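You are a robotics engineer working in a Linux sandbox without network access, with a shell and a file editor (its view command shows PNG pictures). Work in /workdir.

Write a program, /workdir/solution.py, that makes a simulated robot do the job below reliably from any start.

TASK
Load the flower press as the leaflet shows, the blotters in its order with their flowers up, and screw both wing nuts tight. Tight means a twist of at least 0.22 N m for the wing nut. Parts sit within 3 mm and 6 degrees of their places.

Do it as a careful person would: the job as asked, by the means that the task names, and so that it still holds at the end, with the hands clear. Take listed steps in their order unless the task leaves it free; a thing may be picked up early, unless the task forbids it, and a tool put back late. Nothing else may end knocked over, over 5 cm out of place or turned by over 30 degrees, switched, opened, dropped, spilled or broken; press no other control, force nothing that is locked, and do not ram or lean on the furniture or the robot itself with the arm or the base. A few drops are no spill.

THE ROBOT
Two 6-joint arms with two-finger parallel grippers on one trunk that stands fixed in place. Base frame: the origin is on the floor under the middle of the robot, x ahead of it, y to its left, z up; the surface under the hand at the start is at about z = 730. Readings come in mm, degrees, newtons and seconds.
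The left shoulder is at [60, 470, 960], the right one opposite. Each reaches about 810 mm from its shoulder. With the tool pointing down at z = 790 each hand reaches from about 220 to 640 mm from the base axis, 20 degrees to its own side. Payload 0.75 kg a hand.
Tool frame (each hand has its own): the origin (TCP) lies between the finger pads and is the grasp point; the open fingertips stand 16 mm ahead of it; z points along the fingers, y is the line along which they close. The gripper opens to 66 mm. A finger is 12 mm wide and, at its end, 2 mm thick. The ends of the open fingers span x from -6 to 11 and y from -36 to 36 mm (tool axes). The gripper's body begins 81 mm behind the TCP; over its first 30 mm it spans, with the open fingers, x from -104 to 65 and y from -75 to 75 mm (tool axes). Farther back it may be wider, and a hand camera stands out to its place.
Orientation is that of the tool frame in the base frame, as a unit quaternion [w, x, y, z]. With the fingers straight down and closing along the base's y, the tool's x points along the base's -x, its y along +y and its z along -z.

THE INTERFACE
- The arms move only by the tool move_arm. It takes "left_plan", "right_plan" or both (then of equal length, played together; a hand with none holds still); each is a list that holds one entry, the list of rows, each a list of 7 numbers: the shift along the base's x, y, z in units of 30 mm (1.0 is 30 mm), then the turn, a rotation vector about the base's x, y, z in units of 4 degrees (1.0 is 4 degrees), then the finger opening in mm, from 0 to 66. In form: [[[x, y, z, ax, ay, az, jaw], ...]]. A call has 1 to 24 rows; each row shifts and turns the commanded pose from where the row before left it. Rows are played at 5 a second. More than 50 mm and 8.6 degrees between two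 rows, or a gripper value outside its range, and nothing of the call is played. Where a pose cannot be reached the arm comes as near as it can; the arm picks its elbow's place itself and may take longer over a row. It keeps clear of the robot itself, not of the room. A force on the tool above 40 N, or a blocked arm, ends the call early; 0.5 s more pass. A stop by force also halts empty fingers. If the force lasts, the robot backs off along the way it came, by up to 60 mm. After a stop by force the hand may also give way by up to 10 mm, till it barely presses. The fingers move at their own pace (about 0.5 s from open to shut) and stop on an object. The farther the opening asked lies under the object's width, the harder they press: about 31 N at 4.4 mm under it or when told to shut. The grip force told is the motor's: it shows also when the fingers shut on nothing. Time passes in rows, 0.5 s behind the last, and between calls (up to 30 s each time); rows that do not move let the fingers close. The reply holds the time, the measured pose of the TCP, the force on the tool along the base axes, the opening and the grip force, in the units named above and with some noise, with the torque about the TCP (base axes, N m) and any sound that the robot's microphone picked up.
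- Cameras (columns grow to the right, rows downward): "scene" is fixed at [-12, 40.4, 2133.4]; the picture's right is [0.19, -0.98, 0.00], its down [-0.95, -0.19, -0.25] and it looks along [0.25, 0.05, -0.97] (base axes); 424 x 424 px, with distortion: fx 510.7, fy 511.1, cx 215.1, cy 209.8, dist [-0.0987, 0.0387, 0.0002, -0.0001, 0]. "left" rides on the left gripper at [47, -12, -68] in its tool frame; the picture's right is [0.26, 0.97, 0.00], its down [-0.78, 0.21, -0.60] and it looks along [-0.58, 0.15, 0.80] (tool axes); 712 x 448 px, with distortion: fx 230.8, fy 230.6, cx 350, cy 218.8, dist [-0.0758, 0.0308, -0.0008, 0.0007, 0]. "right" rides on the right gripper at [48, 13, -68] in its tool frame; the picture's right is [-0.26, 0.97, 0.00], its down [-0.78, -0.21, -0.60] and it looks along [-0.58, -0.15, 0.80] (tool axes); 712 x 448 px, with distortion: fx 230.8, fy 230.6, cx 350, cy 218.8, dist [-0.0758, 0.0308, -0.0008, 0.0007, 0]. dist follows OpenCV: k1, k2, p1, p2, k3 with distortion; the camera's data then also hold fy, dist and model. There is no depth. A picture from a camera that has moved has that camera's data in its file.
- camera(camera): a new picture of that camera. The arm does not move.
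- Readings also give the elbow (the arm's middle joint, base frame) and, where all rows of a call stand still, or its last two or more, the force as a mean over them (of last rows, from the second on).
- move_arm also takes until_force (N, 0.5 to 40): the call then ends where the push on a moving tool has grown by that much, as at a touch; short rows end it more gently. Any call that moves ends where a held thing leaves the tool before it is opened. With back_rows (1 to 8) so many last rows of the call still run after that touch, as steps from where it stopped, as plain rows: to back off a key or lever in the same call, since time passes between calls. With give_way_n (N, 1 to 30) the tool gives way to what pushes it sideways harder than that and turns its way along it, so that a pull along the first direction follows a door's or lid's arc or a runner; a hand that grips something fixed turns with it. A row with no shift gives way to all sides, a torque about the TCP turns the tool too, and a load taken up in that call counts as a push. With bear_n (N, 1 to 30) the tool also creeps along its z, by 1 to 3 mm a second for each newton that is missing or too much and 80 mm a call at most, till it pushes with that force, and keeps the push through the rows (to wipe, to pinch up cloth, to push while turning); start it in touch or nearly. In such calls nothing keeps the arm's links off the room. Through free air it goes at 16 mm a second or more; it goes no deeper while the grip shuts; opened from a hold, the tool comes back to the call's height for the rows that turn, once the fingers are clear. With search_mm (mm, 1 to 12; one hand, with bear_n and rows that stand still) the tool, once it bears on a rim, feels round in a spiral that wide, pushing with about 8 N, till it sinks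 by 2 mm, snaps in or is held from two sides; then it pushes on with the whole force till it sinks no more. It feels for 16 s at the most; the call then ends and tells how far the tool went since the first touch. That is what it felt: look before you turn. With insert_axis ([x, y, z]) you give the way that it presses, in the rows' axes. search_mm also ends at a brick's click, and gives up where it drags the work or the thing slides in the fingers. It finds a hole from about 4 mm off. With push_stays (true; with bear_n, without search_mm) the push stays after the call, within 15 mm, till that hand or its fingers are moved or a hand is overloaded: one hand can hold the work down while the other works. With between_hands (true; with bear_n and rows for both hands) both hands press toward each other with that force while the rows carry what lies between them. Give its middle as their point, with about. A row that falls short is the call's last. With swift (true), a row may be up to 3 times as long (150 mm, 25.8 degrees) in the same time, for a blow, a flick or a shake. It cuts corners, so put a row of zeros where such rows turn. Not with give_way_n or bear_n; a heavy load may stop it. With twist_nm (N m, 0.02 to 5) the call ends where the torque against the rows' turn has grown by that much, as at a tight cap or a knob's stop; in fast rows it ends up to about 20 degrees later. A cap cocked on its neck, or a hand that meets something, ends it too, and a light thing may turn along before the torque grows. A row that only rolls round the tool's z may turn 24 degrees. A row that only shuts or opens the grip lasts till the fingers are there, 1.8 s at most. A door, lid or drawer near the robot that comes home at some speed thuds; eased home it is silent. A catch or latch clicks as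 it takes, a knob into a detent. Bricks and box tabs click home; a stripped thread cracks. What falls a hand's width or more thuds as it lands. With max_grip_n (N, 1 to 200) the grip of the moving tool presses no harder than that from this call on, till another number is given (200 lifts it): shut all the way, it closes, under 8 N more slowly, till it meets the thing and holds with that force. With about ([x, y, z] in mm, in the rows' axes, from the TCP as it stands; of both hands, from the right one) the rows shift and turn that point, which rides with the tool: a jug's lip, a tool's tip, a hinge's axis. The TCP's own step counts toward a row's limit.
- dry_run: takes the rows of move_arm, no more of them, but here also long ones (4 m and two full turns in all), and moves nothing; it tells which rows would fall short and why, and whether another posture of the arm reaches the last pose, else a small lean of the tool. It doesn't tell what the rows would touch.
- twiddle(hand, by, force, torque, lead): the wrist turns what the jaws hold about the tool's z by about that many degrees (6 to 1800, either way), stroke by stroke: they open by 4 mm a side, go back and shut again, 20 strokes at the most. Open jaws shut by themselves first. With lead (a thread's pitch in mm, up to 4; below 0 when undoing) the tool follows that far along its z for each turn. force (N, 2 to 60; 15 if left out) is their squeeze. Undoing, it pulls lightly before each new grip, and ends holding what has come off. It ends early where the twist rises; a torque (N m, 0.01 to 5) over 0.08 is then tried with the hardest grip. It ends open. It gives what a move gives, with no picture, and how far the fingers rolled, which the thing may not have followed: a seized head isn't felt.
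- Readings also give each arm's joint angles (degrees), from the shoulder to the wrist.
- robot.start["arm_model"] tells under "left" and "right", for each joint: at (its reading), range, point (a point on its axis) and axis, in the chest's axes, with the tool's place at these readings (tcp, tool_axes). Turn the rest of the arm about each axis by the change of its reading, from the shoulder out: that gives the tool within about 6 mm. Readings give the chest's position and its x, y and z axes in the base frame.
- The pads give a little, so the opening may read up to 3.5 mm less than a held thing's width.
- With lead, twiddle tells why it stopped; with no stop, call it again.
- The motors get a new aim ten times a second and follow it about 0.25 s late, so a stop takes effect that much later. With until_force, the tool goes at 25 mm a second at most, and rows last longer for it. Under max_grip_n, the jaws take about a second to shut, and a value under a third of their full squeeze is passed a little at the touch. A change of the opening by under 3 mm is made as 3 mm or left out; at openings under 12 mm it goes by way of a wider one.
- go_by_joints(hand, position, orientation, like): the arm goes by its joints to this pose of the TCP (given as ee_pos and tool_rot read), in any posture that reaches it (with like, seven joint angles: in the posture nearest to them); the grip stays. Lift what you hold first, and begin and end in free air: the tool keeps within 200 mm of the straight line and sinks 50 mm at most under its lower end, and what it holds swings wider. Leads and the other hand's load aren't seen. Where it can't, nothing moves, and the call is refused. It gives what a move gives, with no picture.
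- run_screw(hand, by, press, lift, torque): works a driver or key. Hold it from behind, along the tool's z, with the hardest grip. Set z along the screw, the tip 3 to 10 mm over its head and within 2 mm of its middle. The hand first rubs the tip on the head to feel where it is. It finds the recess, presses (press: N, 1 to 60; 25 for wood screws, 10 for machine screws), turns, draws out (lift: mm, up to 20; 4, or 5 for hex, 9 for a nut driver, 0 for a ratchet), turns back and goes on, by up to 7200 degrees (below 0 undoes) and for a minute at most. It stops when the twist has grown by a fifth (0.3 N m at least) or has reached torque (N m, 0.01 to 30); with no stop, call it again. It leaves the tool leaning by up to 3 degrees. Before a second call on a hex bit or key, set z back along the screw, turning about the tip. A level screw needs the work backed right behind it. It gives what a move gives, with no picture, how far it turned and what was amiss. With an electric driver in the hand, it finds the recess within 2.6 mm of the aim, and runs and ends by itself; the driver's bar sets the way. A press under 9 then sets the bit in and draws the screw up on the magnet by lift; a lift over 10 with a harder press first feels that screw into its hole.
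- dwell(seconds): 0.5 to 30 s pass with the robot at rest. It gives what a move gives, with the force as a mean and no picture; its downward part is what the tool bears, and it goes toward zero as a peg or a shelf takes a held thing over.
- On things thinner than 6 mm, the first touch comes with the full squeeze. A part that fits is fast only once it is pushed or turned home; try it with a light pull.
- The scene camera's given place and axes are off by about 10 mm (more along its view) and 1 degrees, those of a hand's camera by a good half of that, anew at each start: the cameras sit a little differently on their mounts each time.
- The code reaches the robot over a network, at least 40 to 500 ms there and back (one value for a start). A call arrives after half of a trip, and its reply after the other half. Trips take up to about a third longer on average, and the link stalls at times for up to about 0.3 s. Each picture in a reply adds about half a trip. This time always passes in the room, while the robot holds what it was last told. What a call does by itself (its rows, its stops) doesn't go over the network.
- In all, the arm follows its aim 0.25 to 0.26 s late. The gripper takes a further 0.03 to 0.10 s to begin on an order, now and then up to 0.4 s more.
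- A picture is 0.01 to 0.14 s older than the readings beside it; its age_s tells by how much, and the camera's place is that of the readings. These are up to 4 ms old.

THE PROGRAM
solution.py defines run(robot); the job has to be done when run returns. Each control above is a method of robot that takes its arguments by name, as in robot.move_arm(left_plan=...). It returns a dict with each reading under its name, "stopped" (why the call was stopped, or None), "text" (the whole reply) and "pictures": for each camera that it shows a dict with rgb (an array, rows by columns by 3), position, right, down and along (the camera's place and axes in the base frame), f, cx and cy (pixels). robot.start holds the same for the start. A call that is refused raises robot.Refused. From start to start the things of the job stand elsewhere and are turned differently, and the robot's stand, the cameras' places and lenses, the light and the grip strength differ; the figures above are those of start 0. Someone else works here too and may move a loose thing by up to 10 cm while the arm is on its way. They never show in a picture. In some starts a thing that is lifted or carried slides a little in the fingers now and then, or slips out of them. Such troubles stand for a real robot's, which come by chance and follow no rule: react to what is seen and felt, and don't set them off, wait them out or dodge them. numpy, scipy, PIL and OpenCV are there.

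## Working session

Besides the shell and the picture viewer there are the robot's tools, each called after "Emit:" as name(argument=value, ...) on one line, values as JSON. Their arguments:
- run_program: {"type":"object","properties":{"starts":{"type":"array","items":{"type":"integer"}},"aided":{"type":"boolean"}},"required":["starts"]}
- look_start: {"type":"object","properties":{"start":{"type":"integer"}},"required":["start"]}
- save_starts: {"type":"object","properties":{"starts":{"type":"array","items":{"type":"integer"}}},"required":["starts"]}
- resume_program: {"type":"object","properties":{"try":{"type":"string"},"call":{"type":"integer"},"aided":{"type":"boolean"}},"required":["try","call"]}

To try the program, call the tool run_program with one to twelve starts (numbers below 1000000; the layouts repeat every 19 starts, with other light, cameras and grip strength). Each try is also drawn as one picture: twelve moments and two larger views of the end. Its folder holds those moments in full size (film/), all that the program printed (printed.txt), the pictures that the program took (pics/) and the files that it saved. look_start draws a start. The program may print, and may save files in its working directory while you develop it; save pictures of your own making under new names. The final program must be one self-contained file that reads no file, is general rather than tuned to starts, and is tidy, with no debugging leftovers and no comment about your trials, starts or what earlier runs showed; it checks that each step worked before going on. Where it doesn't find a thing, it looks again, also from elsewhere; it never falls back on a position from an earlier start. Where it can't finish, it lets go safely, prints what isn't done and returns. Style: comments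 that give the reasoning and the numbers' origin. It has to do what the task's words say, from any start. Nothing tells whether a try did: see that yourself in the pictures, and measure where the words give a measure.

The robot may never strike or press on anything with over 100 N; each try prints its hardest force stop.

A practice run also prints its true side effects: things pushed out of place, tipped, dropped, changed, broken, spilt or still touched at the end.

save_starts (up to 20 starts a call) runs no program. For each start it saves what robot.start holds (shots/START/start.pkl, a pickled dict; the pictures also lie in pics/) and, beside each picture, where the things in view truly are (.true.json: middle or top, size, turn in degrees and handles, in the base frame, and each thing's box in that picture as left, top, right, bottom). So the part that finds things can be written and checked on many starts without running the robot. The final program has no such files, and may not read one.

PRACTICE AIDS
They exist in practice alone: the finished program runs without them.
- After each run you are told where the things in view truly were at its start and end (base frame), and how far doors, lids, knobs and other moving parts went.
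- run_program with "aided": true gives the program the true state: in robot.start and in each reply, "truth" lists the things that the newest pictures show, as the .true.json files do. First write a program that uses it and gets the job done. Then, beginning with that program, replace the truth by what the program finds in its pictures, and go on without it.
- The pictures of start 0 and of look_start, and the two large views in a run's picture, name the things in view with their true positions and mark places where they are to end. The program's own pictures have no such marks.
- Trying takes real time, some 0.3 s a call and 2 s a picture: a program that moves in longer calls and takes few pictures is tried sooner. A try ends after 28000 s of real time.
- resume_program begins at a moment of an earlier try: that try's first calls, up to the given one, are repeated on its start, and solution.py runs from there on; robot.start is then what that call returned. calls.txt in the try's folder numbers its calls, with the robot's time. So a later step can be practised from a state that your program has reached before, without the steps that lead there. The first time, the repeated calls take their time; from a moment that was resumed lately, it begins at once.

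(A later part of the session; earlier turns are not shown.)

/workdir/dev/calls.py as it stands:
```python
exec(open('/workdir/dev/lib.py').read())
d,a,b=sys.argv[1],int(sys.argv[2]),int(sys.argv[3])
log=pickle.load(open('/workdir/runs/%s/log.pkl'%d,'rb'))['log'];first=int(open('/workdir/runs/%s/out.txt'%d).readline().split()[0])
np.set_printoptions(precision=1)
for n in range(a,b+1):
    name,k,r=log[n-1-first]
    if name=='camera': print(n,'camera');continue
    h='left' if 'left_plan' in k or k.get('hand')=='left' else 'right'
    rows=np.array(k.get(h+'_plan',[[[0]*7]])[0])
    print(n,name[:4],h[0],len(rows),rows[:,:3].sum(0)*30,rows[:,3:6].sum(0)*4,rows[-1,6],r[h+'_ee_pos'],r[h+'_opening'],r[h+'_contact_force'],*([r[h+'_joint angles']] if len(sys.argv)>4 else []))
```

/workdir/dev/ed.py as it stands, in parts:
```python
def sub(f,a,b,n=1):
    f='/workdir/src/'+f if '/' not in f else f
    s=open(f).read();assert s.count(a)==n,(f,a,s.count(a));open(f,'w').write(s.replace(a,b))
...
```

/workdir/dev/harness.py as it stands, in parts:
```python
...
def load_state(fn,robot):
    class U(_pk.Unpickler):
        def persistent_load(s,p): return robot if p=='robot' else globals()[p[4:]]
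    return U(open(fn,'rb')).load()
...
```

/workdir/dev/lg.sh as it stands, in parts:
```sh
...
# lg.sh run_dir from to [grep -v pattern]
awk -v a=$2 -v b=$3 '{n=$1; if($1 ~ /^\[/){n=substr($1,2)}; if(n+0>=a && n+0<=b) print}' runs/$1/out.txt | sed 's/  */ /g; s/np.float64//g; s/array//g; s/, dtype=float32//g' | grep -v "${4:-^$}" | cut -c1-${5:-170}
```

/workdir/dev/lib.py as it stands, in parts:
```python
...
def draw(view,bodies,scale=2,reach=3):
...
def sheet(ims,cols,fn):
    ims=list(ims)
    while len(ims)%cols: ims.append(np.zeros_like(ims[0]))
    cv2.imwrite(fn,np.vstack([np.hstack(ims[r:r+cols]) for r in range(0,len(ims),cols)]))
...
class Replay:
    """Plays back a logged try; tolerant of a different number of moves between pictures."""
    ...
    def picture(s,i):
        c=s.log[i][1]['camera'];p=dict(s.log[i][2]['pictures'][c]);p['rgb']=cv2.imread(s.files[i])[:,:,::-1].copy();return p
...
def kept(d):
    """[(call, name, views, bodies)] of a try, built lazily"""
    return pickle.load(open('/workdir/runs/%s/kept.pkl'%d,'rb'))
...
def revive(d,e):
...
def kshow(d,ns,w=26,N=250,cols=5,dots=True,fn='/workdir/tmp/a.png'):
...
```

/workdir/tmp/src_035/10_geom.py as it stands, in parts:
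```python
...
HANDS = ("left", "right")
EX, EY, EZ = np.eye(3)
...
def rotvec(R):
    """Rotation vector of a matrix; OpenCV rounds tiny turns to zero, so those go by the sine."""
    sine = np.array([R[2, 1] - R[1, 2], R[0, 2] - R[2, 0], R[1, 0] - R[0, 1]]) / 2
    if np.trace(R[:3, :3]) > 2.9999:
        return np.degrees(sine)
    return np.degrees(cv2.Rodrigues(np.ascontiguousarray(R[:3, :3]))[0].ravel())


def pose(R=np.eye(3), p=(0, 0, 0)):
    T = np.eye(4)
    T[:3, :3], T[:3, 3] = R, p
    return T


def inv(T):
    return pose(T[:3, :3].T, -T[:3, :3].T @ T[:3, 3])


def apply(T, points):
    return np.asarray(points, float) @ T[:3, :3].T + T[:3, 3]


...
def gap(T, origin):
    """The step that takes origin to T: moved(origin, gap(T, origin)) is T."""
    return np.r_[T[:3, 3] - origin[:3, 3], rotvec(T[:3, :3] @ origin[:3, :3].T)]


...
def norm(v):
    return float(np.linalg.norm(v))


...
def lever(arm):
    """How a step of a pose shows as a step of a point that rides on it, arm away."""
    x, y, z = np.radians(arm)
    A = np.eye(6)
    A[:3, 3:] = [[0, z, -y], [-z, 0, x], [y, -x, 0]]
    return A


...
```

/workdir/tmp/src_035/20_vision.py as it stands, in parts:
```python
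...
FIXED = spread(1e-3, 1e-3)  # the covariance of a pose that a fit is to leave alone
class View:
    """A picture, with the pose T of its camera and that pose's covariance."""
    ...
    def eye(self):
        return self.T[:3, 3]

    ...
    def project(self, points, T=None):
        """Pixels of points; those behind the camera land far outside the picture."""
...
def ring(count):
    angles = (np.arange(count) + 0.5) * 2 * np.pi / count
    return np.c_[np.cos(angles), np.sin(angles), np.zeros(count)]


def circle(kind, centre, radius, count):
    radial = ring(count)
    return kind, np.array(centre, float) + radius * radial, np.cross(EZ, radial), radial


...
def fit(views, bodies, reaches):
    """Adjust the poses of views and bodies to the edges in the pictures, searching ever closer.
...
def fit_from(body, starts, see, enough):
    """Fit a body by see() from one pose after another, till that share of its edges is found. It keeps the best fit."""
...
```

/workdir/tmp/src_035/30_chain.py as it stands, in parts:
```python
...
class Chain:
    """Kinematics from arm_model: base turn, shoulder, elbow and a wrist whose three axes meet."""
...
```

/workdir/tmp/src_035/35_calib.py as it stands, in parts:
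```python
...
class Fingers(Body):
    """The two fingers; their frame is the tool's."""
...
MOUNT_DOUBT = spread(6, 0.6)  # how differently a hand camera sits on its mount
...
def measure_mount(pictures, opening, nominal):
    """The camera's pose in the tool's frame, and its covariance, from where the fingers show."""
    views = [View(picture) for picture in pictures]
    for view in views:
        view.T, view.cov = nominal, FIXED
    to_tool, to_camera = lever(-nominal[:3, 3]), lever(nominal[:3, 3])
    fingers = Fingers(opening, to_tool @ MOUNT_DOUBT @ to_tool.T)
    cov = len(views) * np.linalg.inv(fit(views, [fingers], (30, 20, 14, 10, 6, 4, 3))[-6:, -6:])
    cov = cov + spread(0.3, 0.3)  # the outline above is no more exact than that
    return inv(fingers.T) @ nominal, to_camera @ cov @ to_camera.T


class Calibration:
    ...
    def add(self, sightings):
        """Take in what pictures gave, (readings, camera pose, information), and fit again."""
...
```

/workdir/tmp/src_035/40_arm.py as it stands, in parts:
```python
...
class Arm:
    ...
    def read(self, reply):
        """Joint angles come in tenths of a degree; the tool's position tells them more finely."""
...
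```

View /workdir/tmp/a.png

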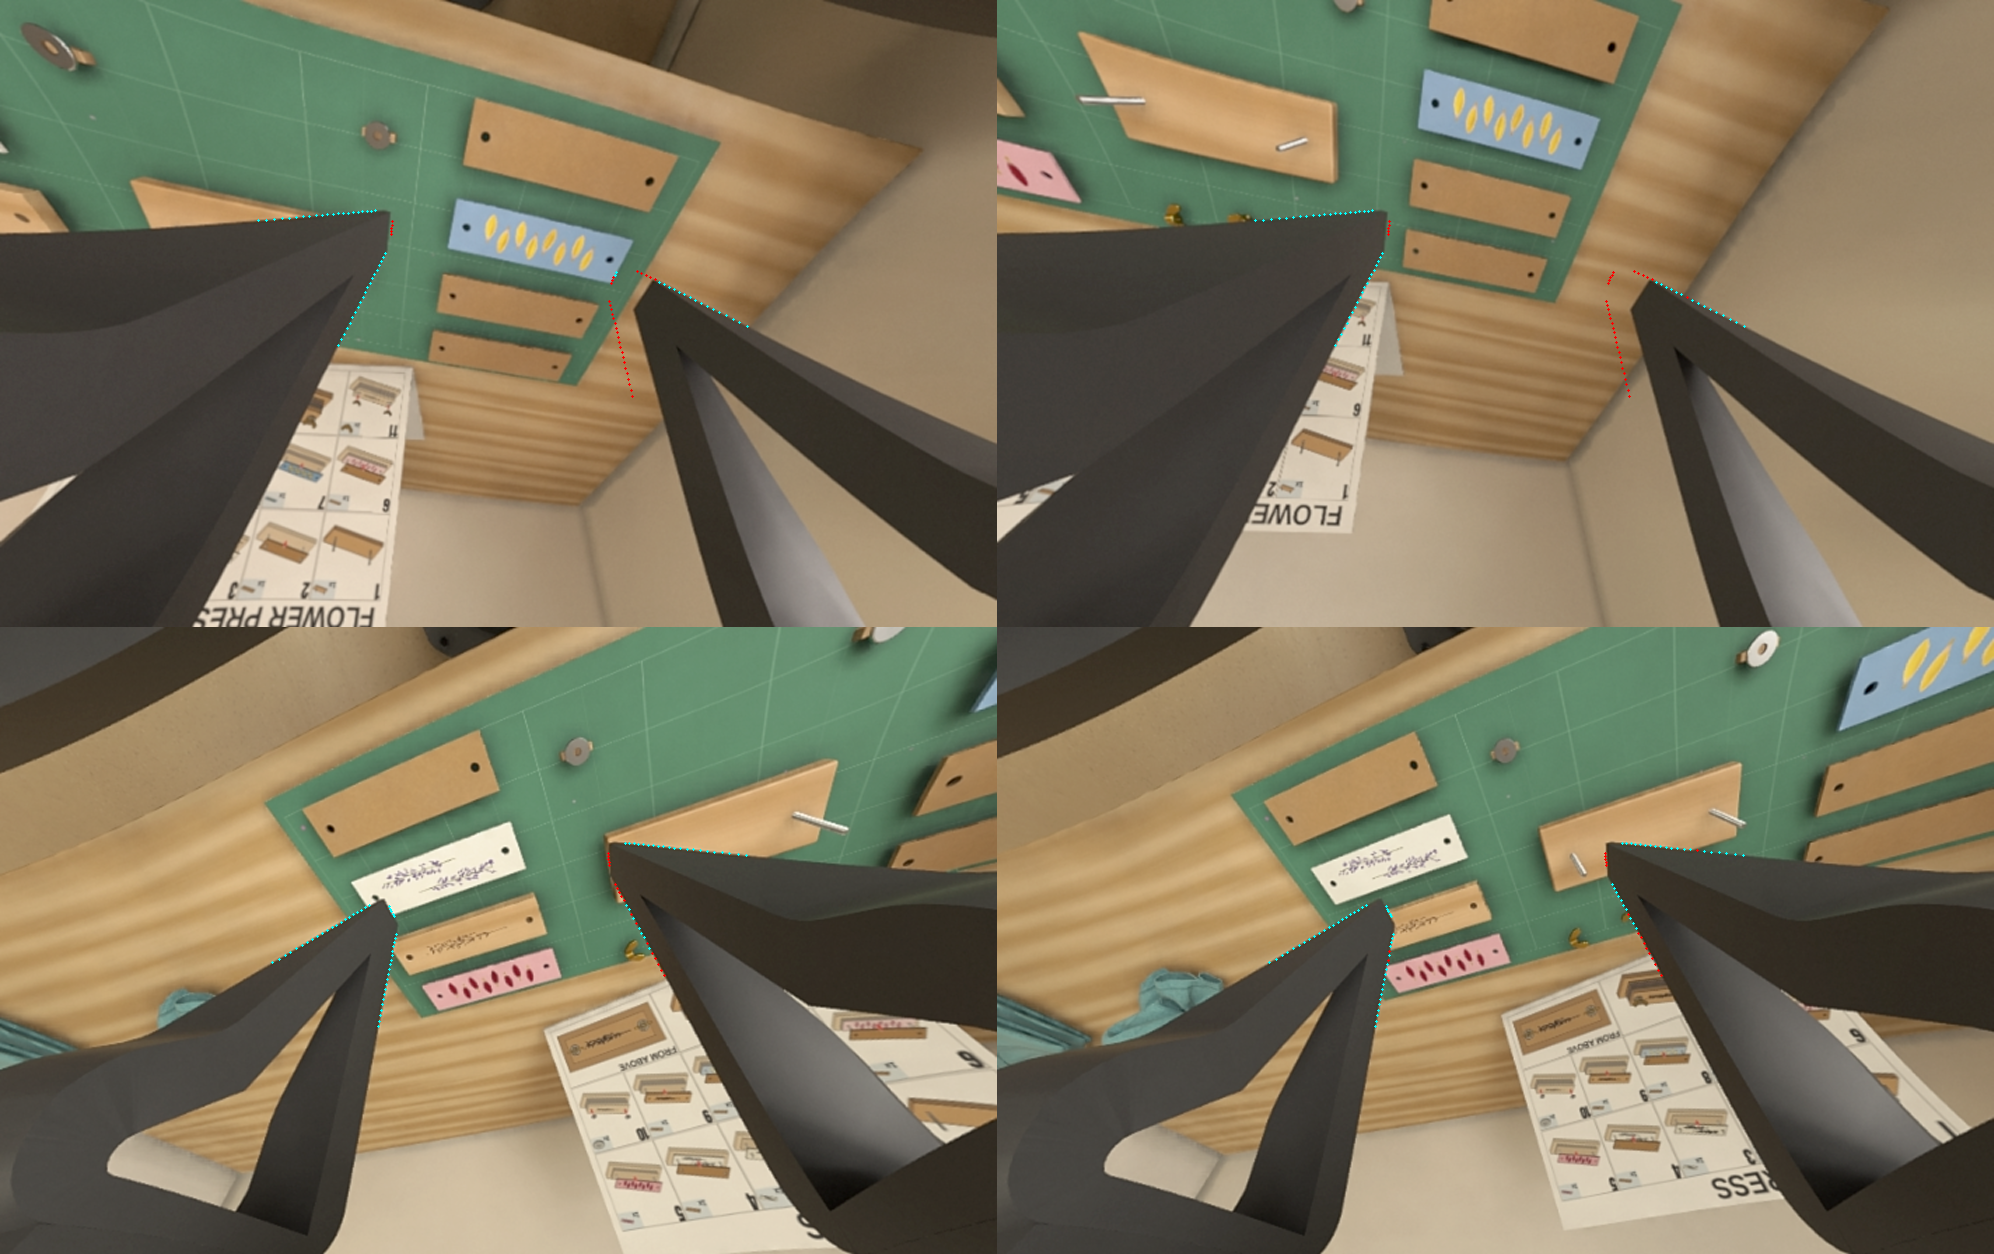

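```bash
cd /workdir; ls shots | wc -l; cat > tmp/mnt2.py <<'EOF'
exec(open('/workdir/dev/lib.py').read())
def mm(pictures,opening,nominal,shift):
    views=[View(p) for p in pictures]
    for v in views: v.T,v.cov=nominal,FIXED
    to_tool=lever(-nominal[:3,3])
    f=Fingers(opening,to_tool@MOUNT_DOUBT@to_tool.T);f.T=pose(np.eye(3),shift)
    fit(views,[f],(30,20,14,10,6,4,3))
    return f.share,gap(inv(f.T)@nominal,nominal)
done=set()
for d in sorted(glob.glob('/workdir/runs/0[23]*_start*'),reverse=True):
    s=d.split('start')[1]
    if s in done or not os.path.exists(d+'/log.pkl'): continue
    R=Replay(d)
    if not os.path.exists(d+'/out.txt') or not open(d+'/out.txt').readline().startswith('0 '): continue
    done.add(s)
    cams=[(i,e[1]['camera']) for i,e in enumerate(R.log) if e[0]=='camera']
    for hand in HANDS:
        ch=Chain(R.start,hand);nominal=inv(ch.tool)@View(R.start['pictures'][hand]).T
        pics=[R.picture(i) for i,c in cams[:8] if c==hand]+[R.start['pictures'][hand]]
        res=[mm(pics,66.0,nominal,np.array(sh,float)) for sh in ([0,0,0],[0,0,12],[0,0,-12],[-10,0,0],[10,0,0])]
        b=max(res,key=lambda r:r[0])
        print(s,hand,' '.join('%.2f'%r[0] for r in res),b[1],'  first off %.1f'%norm(b[1][:3]-res[0][1][:3]),flush=True)
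EOF
timeout 570 python3 tmp/mnt2.py
```

```text
23
132 left 0.83 0.83 0.84 0.83 0.83 [ 0.34  6.17 -1.52  0.18 -0.82  0.14]   first off 0.0
132 right 0.87 0.87 0.87 0.42 0.87 [-3.36 -0.39 -1.32 -0.09 -0.98  0.67]   first off 0.0
128 left 0.84 0.84 0.42 0.18 0.84 [-10.27   2.12   3.32   0.01  -0.6    0.13]   first off 0.0
128 right 0.86 0.86 0.86 0.86 0.86 [ 8.53  3.49 -9.74  0.35 -0.51  0.36]   first off 0.0
127 left 0.93 0.94 0.93 0.93 0.93 [ 0.15 -0.23 -2.13  0.01 -0.33  0.53]   first off 0.0
127 right 0.87 0.87 0.87 0.87 0.86 [ 3.23  2.12 -7.87  0.26 -1.2   0.85]   first off 0.1
124 left 0.85 0.85 0.85 0.85 0.85 [ 2.68  1.66  3.55  0.21 -0.37 -0.21]   first off 0.0
124 right 0.85 0.85 0.86 0.86 0.85 [ 0.28  1.25 -5.59  0.09 -0.28  0.26]   first off 0.0
120 left 0.88 0.88 0.88 0.88 0.88 [-0.23  2.77 -0.19 -0.44 -0.65  0.25]   first off 0.1
120 right 0.76 0.76 0.76 0.14 0.76 [-2.17  4.88  4.12 -0.06 -0.38  0.45]   first off 0.0
116 left 0.61 0.57 0.93 0.27 0.94 [-8.63 -5.51 13.39  0.04  0.02 -0.35]   first off 14.5
116 right 0.75 0.75 0.75 0.75 0.75 [-0.78 -1.46 -1.85  0.28 -0.26  0.42]   first off 0.0
113 left 0.94 0.94 0.93 0.93 0.93 [ 0.6  -0.21  2.93 -0.53 -0.09  0.12]   first off 0.0
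113 right 0.86 0.86 0.85 0.86 0.85 [ 0.2  -2.31 -6.88 -0.02 -0.15  0.3 ]   first off 0.0
112 left 0.91 0.91 0.91 0.91 0.91 [-1.63  4.29  6.63  0.14 -0.94  0.2 ]   first off 0.0
112 right 0.68 0.67 0.67 0.30 0.67 [-6.51  1.43  3.76  0.08 -0.52 -0.12]   first off 0.0
110 left 0.92 0.27 0.92 0.93 0.26 [ 6.38 -0.63  3.96  0.17  0.42 -0.4 ]   first off 0.1
110 right 0.87 0.87 0.87 0.86 0.87 [-1.54 -0.5   4.49  0.4  -0.32 -0.16]   first off 0.0
104 left 0.95 0.95 0.79 0.95 0.20 [ 13.3    2.45 -14.37  -0.24  -0.11  -0.42]   first off 0.0
104 right 0.87 0.87 0.87 0.87 0.29 [ 2.53 -2.04 -1.32  0.01  0.13  0.49]   first off 0.0
97 left 0.98 0.98 0.98 0.98 0.98 [  2.63  -2.93 -10.48  -0.06  -0.48  -0.04]   first off 0.0
97 right 0.82 0.82 0.82 0.82 0.82 [ 0.36  0.78 -1.91 -1.02 -0.47  0.09]   first off 0.0
88 left 0.97 0.97 0.97 0.44 0.97 [-3.88  1.15  3.55  0.13 -0.42 -0.24]   first off 0.0
88 right 0.90 0.90 0.91 0.90 0.90 [ 0.14  0.14 -2.54 -0.44 -0.39  0.13]   first off 0.0
106 left 0.95 0.95 0.95 0.23 0.95 [-2.93 -3.6  -4.16 -0.33 -0.92  0.34]   first off 0.0
106 right 0.84 0.84 0.84 0.85 0.84 [ 5.38  2.06 -7.12 -0.48 -0.25 -0.05]   first off 0.1
103 left 0.97 0.97 0.97 0.46 0.97 [ 1.67  3.09 -9.02 -0.5  -0.73 -0.15]   first off 0.0
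103 right 0.81 0.81 0.52 0.81 0.34 [  8.68  -2.59 -18.19  -0.11  -1.23   0.46]   first off 0.0
102 left 0.96 0.96 0.96 0.44 0.97 [ 0.31 -1.65 -9.99  0.15 -0.61  0.12]   first off 0.0
102 right 0.87 0.87 0.86 0.87 0.27 [-1.24 -9.31  2.83  0.02 -0.44  0.49]   first off 0.0
100 left 0.90 0.89 0.89 0.89 0.20 [ 4.05  4.28 -0.46 -0.65 -0.63 -0.58]   first off 0.0
100 right 0.83 0.83 0.83 0.83 0.16 [ 3.18 -2.12 -5.49 -0.12 -0.9   0.81]   first off 0.0
87 left 0.91 0.91 0.91 0.91 0.90 [ 2.25  4.46  1.24 -0.13 -0.41  0.42]   first off 0.0
87 right 0.75 0.74 0.75 0.75 0.75 [ 8.24  1.95 -7.14  0.36 -1.04 -0.13]   first off 0.1
69 left 0.90 0.89 0.90 0.89 0.12 [ 8.16 -0.74 -3.04 -0.04 -0.74 -0.25]   first off 0.0
69 right 0.81 0.80 0.81 0.15 0.81 [-3.39  1.34 -1.73 -0.55  0.37 -0.18]   first off 0.0
56 left 0.94 0.93 0.94 0.94 0.94 [ 5.72 -1.25 -1.02 -0.61 -0.77  0.03]   first off 0.0
56 right 0.87 0.87 0.87 0.87 0.87 [-1.68 -1.02 -0.59  0.38  0.04 -0.01]   first off 0.0
55 left 0.95 0.95 0.95 0.95 0.95 [ 0.89  3.14  5.17 -0.29 -0.65 -0.85]   first off 0.0
55 right 0.81 0.81 0.81 0.81 0.81 [ 1.76  3.42 -5.69 -0.58 -0.46  0.54]   first off 0.1
72 left 0.77 0.77 0.76 0.76 0.14 [ 3.85  6.62 -4.66 -0.13  0.29  0.04]   first off 0.0
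72 right 0.77 0.78 0.77 0.39 0.77 [-1.31  4.12 -8.99 -0.08  0.11 -0.46]   first off 0.0
68 left 0.89 0.89 0.89 0.89 0.89 [ 0.91  2.04 -3.74 -0.03 -0.98 -0.03]   first off 0.0
68 right 0.60 0.60 0.60 0.20 0.60 [-5.69 -1.98  3.47  0.49  0.27  0.91]   first off 0.0
59 left 0.98 0.98 0.98 0.98 0.25 [ 3.7  -0.51  0.27 -0.47 -0.86  0.12]   first off 0.0
59 right 0.88 0.88 0.87 0.88 0.88 [ 4.99  4.31 -4.08  0.61 -0.4  -0.46]   first off 0.0
50 left 0.93 0.93 0.93 0.43 0.93 [-3.87  1.97 -3.57 -0.26 -0.65  0.15]   first off 0.1
50 right 0.78 0.77 0.78 0.78 0.77 [-3.55 -3.01  6.21  0.56 -0.77  0.34]   first off 0.0
46 left 0.85 0.85 0.85 0.44 0.85 [-4.1   2.85 -1.67 -0.06 -0.38 -0.17]   first off 0.0
46 right 0.90 0.90 0.90 0.90 0.90 [ 3.34  6.01 -5.08  0.25 -0.13 -0.06]   first off 0.0
45 left 0.91 0.91 0.91 0.23 0.91 [-3.51 -1.79 -5.69 -0.17 -0.9  -0.38]   first off 0.0
45 right 0.78 0.77 0.77 0.77 0.77 [-2.13 -5.05  6.96 -0.2  -0.71  0.4 ]   first off 0.0
53 left 0.92 0.92 0.92 0.20 0.92 [-6.37  0.42  5.34 -0.43 -0.65 -0.06]   first off 0.0
53 right 0.83 0.83 0.83 0.83 0.83 [ 4.74 -0.86 -2.89  0.67  0.26 -0.01]   first off 0.0
51 left 0.86 0.87 0.87 0.86 0.29 [ 2.93 -0.98  5.86  0.14 -0.24 -0.14]   first off 0.0
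51 right 0.71 0.72 0.72 0.21 0.72 [-2.61 -1.37  2.46 -0.13 -0.51  0.42]   first off 0.0
48 left 0.94 0.94 0.94 0.94 0.40 [ 1.09  5.21 -2.25 -0.02 -0.52 -1.09]   first off 0.0
48 right 0.78 0.78 0.78 0.78 0.77 [ 1.2   3.14  3.95  0.09 -0.41 -0.05]   first off 0.0
43 left 0.85 0.85 0.44 0.23 0.86 [-7.28 -2.8  -2.6  -0.14 -0.09 -0.31]   first off 0.0
43 right 0.80 0.79 0.34 0.13 0.80 [-9.26 -0.02  2.98 -0.13 -0.51  0.26]   first off 0.0
49 left 0.88 0.88 0.88 0.88 0.38 [ 2.53  5.73 -3.55 -0.24 -0.59 -0.28]   first off 0.0
49 right 0.66 0.67 0.66 0.15 0.65 [-4.34  2.21 -0.18  0.58 -0.38  0.24]   first off 0.1
44 left 0.97 0.97 0.97 0.97 0.97 [-2.76  1.12  3.99  0.36 -0.12 -0.42]   first off 0.0
44 right 0.88 0.88 0.89 0.40 0.88 [-0.55 -0.08 -5.94 -0.21 -0.3  -0.22]   first off 0.1
40 left 0.88 0.89 0.88 0.23 0.88 [-7.17  4.25  2.54 -0.35 -0.67 -0.39]   first off 0.1
40 right 0.83 0.84 0.83 0.82 0.82 [ 5.74  4.91 -8.78 -0.04 -0.28  0.24]   first off 0.1
38 left 0.90 0.90 0.89 0.43 0.89 [-4.07  2.47  0.81  0.15 -0.65  0.18]   first off 0.0
38 right 0.93 0.93 0.93 0.93 0.93 [ 3.3   3.21 -5.51  0.44 -0.5  -0.2 ]   first off 0.1
37 left 0.95 0.95 0.95 0.95 0.14 [ 7.47  1.86 -1.79  0.1  -0.52  0.02]   first off 0.0
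37 right 0.96 0.97 0.96 0.96 0.96 [ 3.17 -3.95 -5.9   0.08 -0.82  0.38]   first off 0.0
34 left 0.75 0.75 0.75 0.21 0.75 [-6.71  3.69  4.15 -0.3  -0.48  0.01]   first off 0.0
34 right 0.87 0.86 0.86 0.86 0.86 [-4.54 -3.21  5.33  0.14 -0.11 -0.12]   first off 0.0
33 left 0.92 0.92 0.92 0.42 0.90 [-5.61 -1.75 11.3  -0.21 -0.8   0.21]   first off 0.0
33 right 0.80 0.80 0.80 0.80 0.27 [-2.38 -1.88  6.4   0.84 -0.36  0.03]   first off 0.0
32 left 0.91 0.91 0.91 0.91 0.91 [ 5.69 -0.39 -4.5  -0.3   0.12 -0.37]   first off 0.0
32 right 0.92 0.92 0.92 0.92 0.92 [-2.79  1.74  4.64  0.29 -0.36  0.18]   first off 0.1
30 left 0.94 0.94 0.94 0.94 0.94 [ 3.27  2.09  0.97 -0.3  -0.96 -0.66]   first off 0.0
30 right 0.74 0.74 0.74 0.74 0.74 [ 2.77 -1.62 -6.31  0.19 -0.42 -0.92]   first off 0.0
29 left 0.95 0.95 0.95 0.95 0.95 [ 4.93 -2.12 -4.85 -0.01  0.11  0.03]   first off 0.1
29 right 0.92 0.92 0.92 0.92 0.35 [ 4.16  0.68  4.17 -0.38 -0.39  0.52]   first off 0.0
28 left 0.87 0.87 0.87 0.87 0.87 [ 1.22 -0.73 -4.11  0.04  0.41 -0.7 ]   first off 0.1
28 right 0.81 0.81 0.82 0.82 0.23 [ 4.07  0.06 -5.17  0.11 -0.79 -0.33]   first off 0.0
27 left 0.91 0.91 0.91 0.91 0.91 [-0.07 -3.92  0.19 -0.36 -0.04 -0.47]   first off 0.0
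27 right 0.80 0.80 0.80 0.81 0.81 [ 0.04 -0.24 -5.3   0.13 -0.71  0.21]   first off 0.1
26 left 0.91 0.91 0.91 0.24 0.91 [-5.06 -8.47  3.65 -0.41 -0.22  0.34]   first off 0.0
26 right 0.80 0.80 0.80 0.79 0.80 [ 1.67  2.36 -3.91  0.21 -0.51  0.78]   first off 0.1
25 left 0.91 0.91 0.91 0.91 0.91 [ 1.72  1.73 -8.13 -0.15 -0.78 -0.06]   first off 0.0
25 right 0.85 0.85 0.85 0.85 0.85 [ 4.71  4.08 -7.56  0.79  0.11  0.24]   first off 0.0
24 left 0.92 0.92 0.92 0.92 0.92 [-2.51  1.79  7.84 -0.22 -0.51 -0.55]   first off 0.0
24 right 0.88 0.88 0.88 0.20 0.87 [-6.25  1.91  2.96  0.13 -0.51 -0.4 ]   first off 0.0
23 left 0.70 0.70 0.70 0.69 0.70 [ 2.22  0.07 -0.27 -0.   -0.51 -0.54]   first off 0.1
23 right 0.72 0.71 0.72 0.13 0.71 [-6.85  0.4   4.41  0.05 -0.45  0.43]   first off 0.0
22 left 0.88 0.88 0.88 0.88 0.88 [-0.1   3.83 -1.55 -0.54 -0.32  0.23]   first off 0.1
22 right 0.78 0.78 0.78 0.78 0.79 [ 4.08  5.59 -9.27 -0.03  0.22 -0.29]   first off 0.1
21 left 0.81 0.81 0.81 0.81 0.81 [ 1.46 -3.23 -1.76 -0.56  0.16 -0.57]   first off 0.0
21 right 0.70 0.70 0.70 0.70 0.15 [ 3.69  2.62 -1.38 -0.06 -0.71  0.12]   first off 0.0
20 left 0.89 0.89 0.89 0.89 0.14 [ 6.44 -0.97 -7.43 -0.78 -0.23  0.24]   first off 0.0
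20 right 0.87 0.87 0.87 0.87 0.72 [ 7.28  5.12 -6.17  0.39 -0.64  0.46]   first off 0.0
19 left 0.87 0.87 0.88 0.87 0.11 [ 4.28  4.98  3.51 -0.24 -0.53 -0.37]   first off 0.1
19 right 0.93 0.93 0.93 0.45 0.93 [-1.26  2.67 -4.74 -0.08 -0.72  0.  ]   first off 0.1
```

```bash
cd /workdir; cat dev/ed.py; python3 - <<'EOF'
exec(open('/workdir/dev/ed.py').read())
sub('35_calib.py','''    cov = len(views) * np.linalg.inv(fit(views, [fingers], (30, 20, 14, 10, 6, 4, 3))[-6:, -6:])
''','''    # A camera sits farthest off along its view, and then a single fit may catch only one of the fingers.
    shifts = [depth * EZ + aside for depth in (0, -12, 12) for aside in (np.zeros(3), *(7 * ring(4)))]
    fit_from(fingers, (pose(np.eye(3), nominal[:3, :3] @ shift) for shift in shifts),
             lambda: fit(views, [fingers], (30, 20, 14, 10, 6, 4, 3)), 0.9)
    cov = len(views) * np.linalg.inv(fit(views, [fingers], (3,))[-6:, -6:])
''')
EOF
cat > tmp/mnt3.py <<'EOF'
exec(open('/workdir/dev/lib.py').read())
for d in ['035_start116','030_start68','033_start103','034_start104','029_start43','034_start112']:
    R=Replay('/workdir/runs/'+d)
    cams=[(i,e[1]['camera']) for i,e in enumerate(R.log) if e[0]=='camera']
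    for hand in HANDS:
        ch=Chain(R.start,hand);nominal=inv(ch.tool)@View(R.start['pictures'][hand]).T
        pics=[R.picture(i) for i,c in cams[:8] if c==hand]+[R.start['pictures'][hand]]
        t=time.time();M,cov=measure_mount(pics,66.0,nominal)
        print(d,hand,gap(M,nominal),'%.1f s'%(time.time()-t))
EOF
python3 tmp/mnt3.py; dev/lg.sh 035_start124 400 680 'hover\|  down' 200
```

```text
def sub(f,a,b,n=1):
    f='/workdir/src/'+f if '/' not in f else f
    s=open(f).read();assert s.count(a)==n,(f,a,s.count(a));open(f,'w').write(s.replace(a,b))
def between(f,a,b,new):
    f='/workdir/src/'+f if '/' not in f else f
    s=open(f).read();i=s.index(a);j=s.index(b,i) if b else len(s);open(f,'w').write(s[:i]+new+s[j:])
035_start116 left [-8.64 -5.52 13.36  0.02  0.04 -0.35] 0.4 s
035_start116 right [-0.8  -1.37 -1.84  0.32 -0.25  0.45] 2.6 s
030_start68 left [ 0.96  2.05 -3.7  -0.03 -1.03 -0.03] 2.5 s
030_start68 right [-5.73 -1.83  3.51  0.57  0.29  0.95] 2.5 s
033_start103 left [ 1.71  3.11 -8.98 -0.49 -0.76 -0.15] 0.3 s
033_start103 right [  8.74  -2.53 -18.13  -0.09  -1.28   0.47] 2.6 s
034_start104 left [ 13.28   2.44 -14.36  -0.24  -0.1   -0.42] 0.2 s
034_start104 right [ 2.52 -2.01 -1.33  0.02  0.13  0.5 ] 2.5 s
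029_start43 left [-7.28 -2.82 -2.58 -0.15 -0.09 -0.32] 2.5 s
029_start43 right [-9.24 -0.03  2.97 -0.13 -0.52  0.25] 2.5 s
034_start112 left [-1.59  4.28  6.65  0.14 -0.98  0.2 ] 0.2 s
034_start112 right [-6.49  1.45  3.78  0.09 -0.54 -0.11] 2.5 s
413 held [ 0.08 0.01 0.02 0.04 0.13 -0. ] 0.60 3 38 True
413 down [-1.5 -1.74 -2.84]
415 held [-0.02 0. 0.02 -0.03 -0.09 0. ] 0.60 3 38 True
415 pushed [-1.52 -1.75 -3.62]
419 washer [-0.11 0.02 -0.12] 35 52
419 ===== 11 survey () t=529
444 brass [8.33 6.58 2.69 1.9 1.64]
444 stock [19.67 -1.73] [] [[-182.0, 130.0, -2.0], [-175.0, 69.0, -2.0], [-169.0, 306.0, 7.0], [-190.0, -85.0, -2.0], [-196.0, -143.0, -2.0]]
444 ===== 12 start_nut (1,) t=569
448 nut? [-175. 69. -2.] (([-170.29, 56.22, 6.61]), ([ 0.95, -0.31, 0.01]), '0.76')
448 move nut stand left 30 9.5 lean 27
452 part [-170.87 56.64 6.72] [ 0.95 -0.31] 63 64 True
455 part [-170.46 55.8 6.7 ] [ 0.95 -0.31] 44 54 True
457 part [-170.57 56.31 6.58] [ 0.95 -0.31] 49 64 True
457 at grip [-0.74 -0.97 0.04 0.49 0.32 -0.02]
458 opening 9.1
 [459 move_arm] stopped in row 8 (left hand): the held thing left the tool; the commanded pose is now the measured one
459 TROUBLE the left arm was stopped: stopped in row 8 (left hand): the held thing left the tool; the commanded pose is now the measured one
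492 brass [8.6 7.98 3.48 1.92 1.92]
492 stock [19.75 -1.62] [] [[-183.0, 130.0, -2.0], [-183.0, 71.0, -2.0], [-175.0, 271.0, -2.0], [240.0, -6.0, -2.0], [-186.0, -305.0, -2.0]]
492 fallen on? wing nut [0. 0. 0.] 0 232
492 fallen on? wing nut [-3.24 -0.78 0. ] 4 227
497 nut? [-183. 71. -2.] (([-181.68, 73.11, -8.91]), ([-0.01, 0.01, 1. ]), '0.81')
497 move nut stand left 23 9.5 lean 28
500 part [-181.75 72.98 -8.95] [-0. 0.01] 45 56 True
502 part [-181.34 73.57 -8.88] [-0.01 0.01] 41 47 True
512 part [-181.55 73.53 -8.85] [-0.01 0. ] 43 48 True
512 at grip [ 1.32 -0.31 2.78 0.14 -0.01 -0.52]
 [513 move_arm] stopped in row 3 (left hand): the held thing left the tool; the commanded pose is now the measured one
513 opening 0.0
514 TROUBLE the fingers missed the wing nut
543 brass [6.97 3.35 1.47 1.43 1.3 ]
543 stock [19.66 -1.7 ] [] [[-188.0, 54.0, -2.0], [-175.0, 143.0, -2.0], [-188.0, -80.0, -2.0], [-188.0, -109.0, -2.0], [-196.0, -263.0, -2.0]]
543 fallen on? wing nut [-0.1 0.07 -0. ] 1 246
543 fallen on? wing nut [ 3.1 1.61 -0.04] 8 296
548 nut? [-188. 54. -2.] None
553 nut? [-188. -80. -2.] None
557 nut? [-188. -109. -2.] None
562 nut? [-175. 143. -2.] (([-179.54, 128.96, -8.95]), ([-0., 0., 1.]), '0.79')
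562 move nut stand left 23 9.5 lean 28
565 part [-179.61 128.76 -8.95] [-0. 0.] 50 56 True
567 part [-179.61 129.05 -8.89] [-0. 0.01] 43 49 True
577 part [-179.84 128.94 -8.82] [-0.01 0. ] 36 48 True
577 at grip [ 1.1 -0.53 2.77 0.23 -0.2 -0.28]
578 opening 0.0
579 TROUBLE the fingers missed the wing nut
606 brass [7.01 6.12 2.58 1.47 1.43]
606 stock [19.64 -1.69] [] [[-187.0, 115.0, -2.0], [-190.0, 54.0, -2.0], [-169.0, 342.0, 7.0], [-190.0, -74.0, -2.0], [-195.0, -104.0, -2.0]]
606 fallen on? wing nut [0. 0. 0.] 0 160
606 fallen on? wing nut [ 1.59 1.33 -0.03] 1 355
611 nut? [-190. 54. -2.] None
615 nut? [-187. 115. -2.] None
620 nut? [-190. -74. -2.] None
624 nut? [-195. -104. -2.] None
629 nut? [-169. 342. 7.] None
629 TROUBLE no wing nut is in sight
656 brass [7.35 6.88 2.79 1.98 1.55]
656 stock [19.75 -1.68] [] [[-190.0, 110.0, -2.0], [-190.0, 58.0, -2.0], [-175.0, 269.0, -2.0], [-186.0, -309.0, -2.0], [-192.0, -100.0, -2.0]]
656 fallen on? wing nut [0. 0. 0.] 0 233
656 fallen on? wing nut [-4.22 0.93 -0.04] 9 228
661 nut? [-190. 58. -2.] None
665 nut? [-190. 110. -2.] None
670 nut? [-186. -309. -2.] None
674 nut? [-192. -100. -2.] None
679 nut? [-175. 269. -2.] None
679 TROUBLE no wing nut is in sight
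```

```bash
cd /workdir; cat > tmp/k1.py <<'EOF'
exec(open('/workdir/dev/lib.py').read())
kshow('035_start124',{448,457,497,502,512,548,562,577,611,615},w=34,N=300,cols=5)
EOF
python3 tmp/k1.py; python3 dev/calls.py 035_start124 500 514; python3 dev/calls.py 035_start124 565 579
```

```text
500 camera
501 move l 7 [ -1.5  -0.9 -96.1] [-0.5 -0.2  0.3] 19.5 [212.2, 119.4, 777.1] 19.0 [0.8, -1.6, 2.2]
502 camera
503 move l 4 [  5.1  -3.9 -19.9] [-0.7 -0.3 -1.2] 19.5 [213.4, 118.5, 758.2] 18.6 [-3.2, 6.2, 11.7]
504 move l 1 [-2.3  2.  -0.9] [ 0.4  0.1 -0.3] 19.5 [213.6, 118.1, 758.1] 18.6 [-2.8, 4.5, 9.3]
505 move l 1 [-1.2  1.9 -0.9] [ 0.3  0.2 -0. ] 19.5 [213.7, 118.1, 758.1] 18.6 [0.0, 1.1, 12.2]
506 move l 1 [-0.3  0.1 -0.1] [ 0.   0.1 -0. ] 19.5 [213.7, 118.3, 758.0] 18.2 [-1.7, 2.2, 11.7]
507 move l 1 [ 0.3 -0.7  0.3] [-0.1 -0.1  0.1] 19.5 [213.7, 118.2, 758.0] 18.2 [-1.7, 2.3, 11.7]
508 move l 1 [-0.4  0.6 -0.3] [ 0.1  0.1 -0.1] 19.5 [213.7, 118.2, 758.0] 18.2 [-0.7, 1.5, 12.3]
509 move l 1 [ 0.  -0.1  0.1] [ 0. -0.  0.] 19.5 [213.7, 118.2, 758.0] 18.2 [-1.5, 2.6, 12.1]
510 move l 1 [0. 0. 0.] [0. 0. 0.] 19.5 [213.7, 118.1, 758.0] 18.2 [-1.9, 2.5, 12.9]
511 move l 1 [-0.1  0.3 -0.1] [0. 0. 0.] 19.5 [213.7, 118.1, 758.0] 18.2 [-1.7, 2.2, 11.8]
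512 camera
513 move l 3 [ 3.4 -4.2  8.6] [-1.  -0.5  0.4] 0.0 [214.1, 118.3, 758.3] 0.0 [0.5, 0.0, 0.0]
514 move l 3 [ 3. -4.  7.] [-1.  -0.7 -0. ] 19.5 [214.2, 118.0, 758.6] 19.0 [0.1, -1.3, -2.8]
565 camera
566 move l 7 [ -3.1   0.5 -98. ] [-0.3  0.1 -0. ] 19.5 [212.6, 175.4, 777.0] 19.0 [0.1, -0.5, 0.2]
567 camera
568 move l 4 [  2.8  -2.2 -21.1] [-0.2 -0.2 -1.3] 19.5 [213.1, 175.0, 758.4] 18.2 [-5.3, 6.5, 15.5]
569 move l 1 [-1.2  2.6 -0.7] [ 0.4  0.1 -0.1] 19.5 [213.2, 175.1, 758.3] 18.2 [-3.0, 4.2, 13.9]
570 move l 1 [ 0.  -0.4  0.1] [ 0.1 -0.   0. ] 19.5 [213.2, 175.0, 758.3] 18.2 [-1.7, 4.0, 15.1]
571 move l 1 [-0.3  0.5 -0.2] [0.1 0.1 0. ] 19.5 [213.2, 174.9, 758.3] 18.2 [-3.5, 5.6, 15.3]
572 move l 1 [-0.1  0.4 -0.1] [0.1 0.  0. ] 19.5 [213.2, 174.9, 758.3] 18.2 [-1.8, 4.5, 15.4]
573 move l 1 [ 0.  -0.1  0.1] [-0. -0.  0.] 19.5 [213.2, 174.9, 758.3] 18.2 [-1.4, 3.6, 15.1]
574 move l 1 [0. 0. 0.] [0. 0. 0.] 19.5 [213.2, 174.9, 758.3] 18.2 [-1.9, 3.9, 14.9]
575 move l 1 [-0.1  0.1 -0. ] [ 0.  0. -0.] 19.5 [213.2, 174.9, 758.3] 18.2 [-1.8, 2.8, 15.1]
576 move l 1 [0. 0. 0.] [0. 0. 0.] 19.5 [213.2, 174.9, 758.3] 18.2 [-2.4, 4.3, 15.8]
577 camera
578 move l 3 [ 1.2 -2.3  6.4] [-0.6 -0.3  0.3] 0.0 [213.4, 175.1, 758.3] 0.0 [0.0, -1.6, -0.5]
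579 move l 3 [0.4 0.3 0.1] [0. 0. 0.] 19.5 [213.3, 174.8, 758.4] 18.6 [0.5, -1.2, 2.1]
```

View /workdir/tmp/a.png

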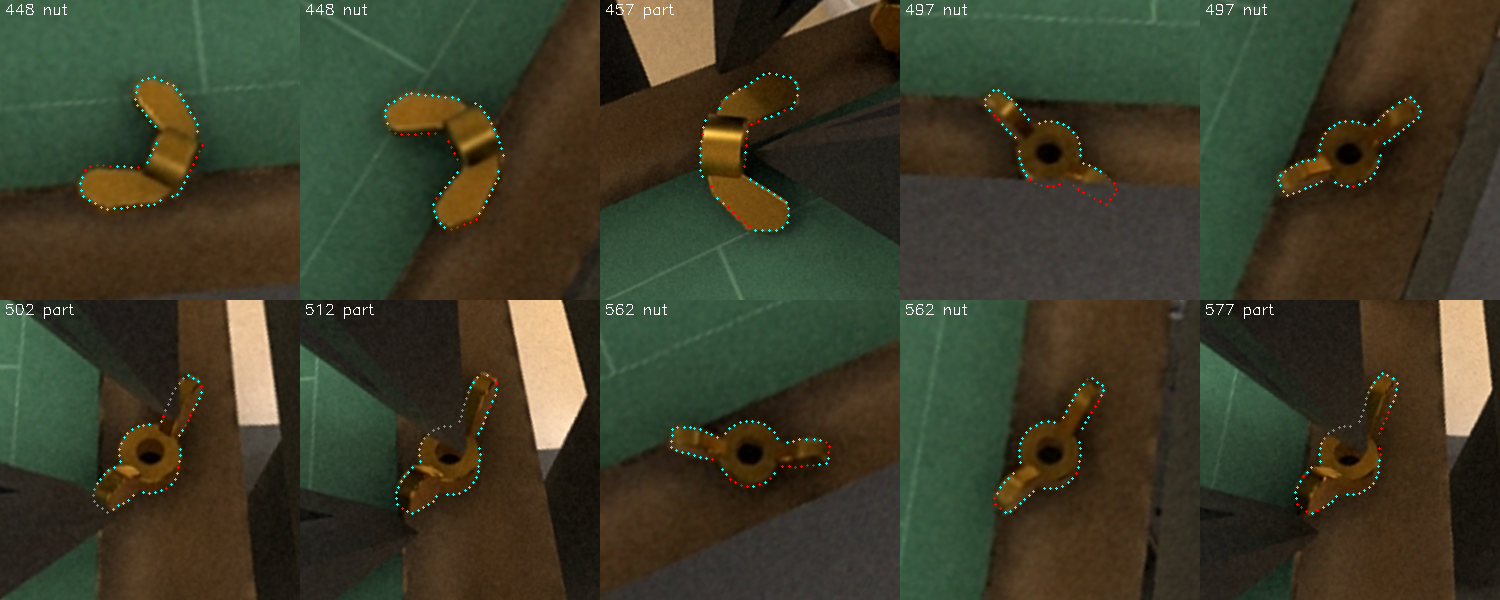

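```bash
cd /workdir; for f in runs/0[23]*_start*/out.txt; do awk -v f=$f '/nut\? /{last=$0} /move nut/{m=$0; getline; while($0 !~ /opening/ && (getline)>0){ if($0 ~ /at grip/) g=$0}; print f, last, "|", m, "|", $0}' $f; done | sed 's/  */ /g; s/array//g; s/runs.//; s/.out.txt//; s/nut? \[[^]]*\]//' | grep ', 1\. \?\])' | cut -c1-220; for s in 029_start48 026_start29 027_start29 028_start29; do [ -f runs/$s/out.txt ] && grep -h 'nut?\|move nut\|TROUBLE' runs/$s/out.txt | sed 's/  */ /g; s/array//g' | cut -c1-150; done
```

```text
029_start48 471  (([-179.6 , 128.57, -8.93]), ([ 0.01, -0.01, 1. ]), '0.80') | 471 move nut stand left 5 9.5 lean 35 | 488 opening 8.4
033_start103 544  (([-68.6 , 74.56, 0.16]), ([ 0.02, -0.01, 1. ]), '0.85') | 544 move nut stand right 7 9.5 lean 31 | 554 opening 8.5
035_start124 497  (([-181.68, 73.11, -8.91]), ([-0.01, 0.01, 1. ]), '0.81') | 497 move nut stand left 23 9.5 lean 28 | 513 opening 0.0
035_start124 562  (([-179.54, 128.96, -8.95]), ([-0., 0., 1.]), '0.79') | 562 move nut stand left 23 9.5 lean 28 | 578 opening 0.0
154 TROUBLE the pink blotter isn't on top of the stack
397 nut? [-170. 63. -2.] (([-170.84, 56.37, 7.02]), ([ 0.96, -0.27, -0. ]), '0.83')
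397 move nut stand left 35 9.5 lean 24
429 nut? [ 36. 143. 10.] (([ 32.43, 148.94, 0.1 ]), ([0.01, 0.01, 1. ]), '0.91')
471 nut? [-180. 131. -2.] (([-179.6 , 128.57, -8.93]), ([ 0.01, -0.01, 1. ]), '0.80')
471 move nut stand left 5 9.5 lean 35
511 nut? [ 0. -170. 9.] (([ 0.89, -166.92, 0.06]), ([-0.01, 0. , 1. ]), '0.69')
840 TROUBLE the press isn't where it was
876 TROUBLE the press isn't where it was
912 TROUBLE the press isn't where it was
948 TROUBLE the press isn't where it was
984 TROUBLE the press isn't where it was
1018 TROUBLE the press isn't where it was
```

```bash
cd /workdir; cat > tmp/k2.py <<'EOF'
exec(open('/workdir/dev/lib.py').read())
d='035_start124'
b=load_state('/workdir/runs/%s/s12.pkl'%d,None)
for a in b.arms: print(a.hand,inv(a.calibration.base)[:3,3],rotvec(a.calibration.base[:3,:3]),inv(a.base)[:3,3])
base=b.arms[0].calibration.base
ims=[]
for e in kept(d):
    if e[0] in (497,611):
        vs,bs=revive(d,e)
        for v in vs:
            im=draw(v,[],scale=1.3)
            for z,x,c in ((835,178,(0,0,255)),(730,178,(255,0,0))):
                P=apply(base,np.c_[np.full(60,x),np.linspace(-300,300,60),np.full(60,z)])
                for u in v.project(P): cv2.circle(im,tuple((u*1.3).round().astype(int).tolist()),2,c,-1)
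            print(apply(inv(base),v.eye))
            ims.append(im)
sheet(ims,2,'/workdir/tmp/a.png')
EOF
python3 tmp/k2.py
```

```text
left [380.28  27.59 739.34] [-0.16 -0.2   0.44] [380.12  27.55 739.41]
right [377.94  28.35 741.32] [-0.11  0.01  0.29] [378.17  28.26 741.2 ]
[165.18 100.32 925.52]
[188.88 130.19 925.65]
[158.14  82.83 925.45]
[181.15 111.72 925.51]
```

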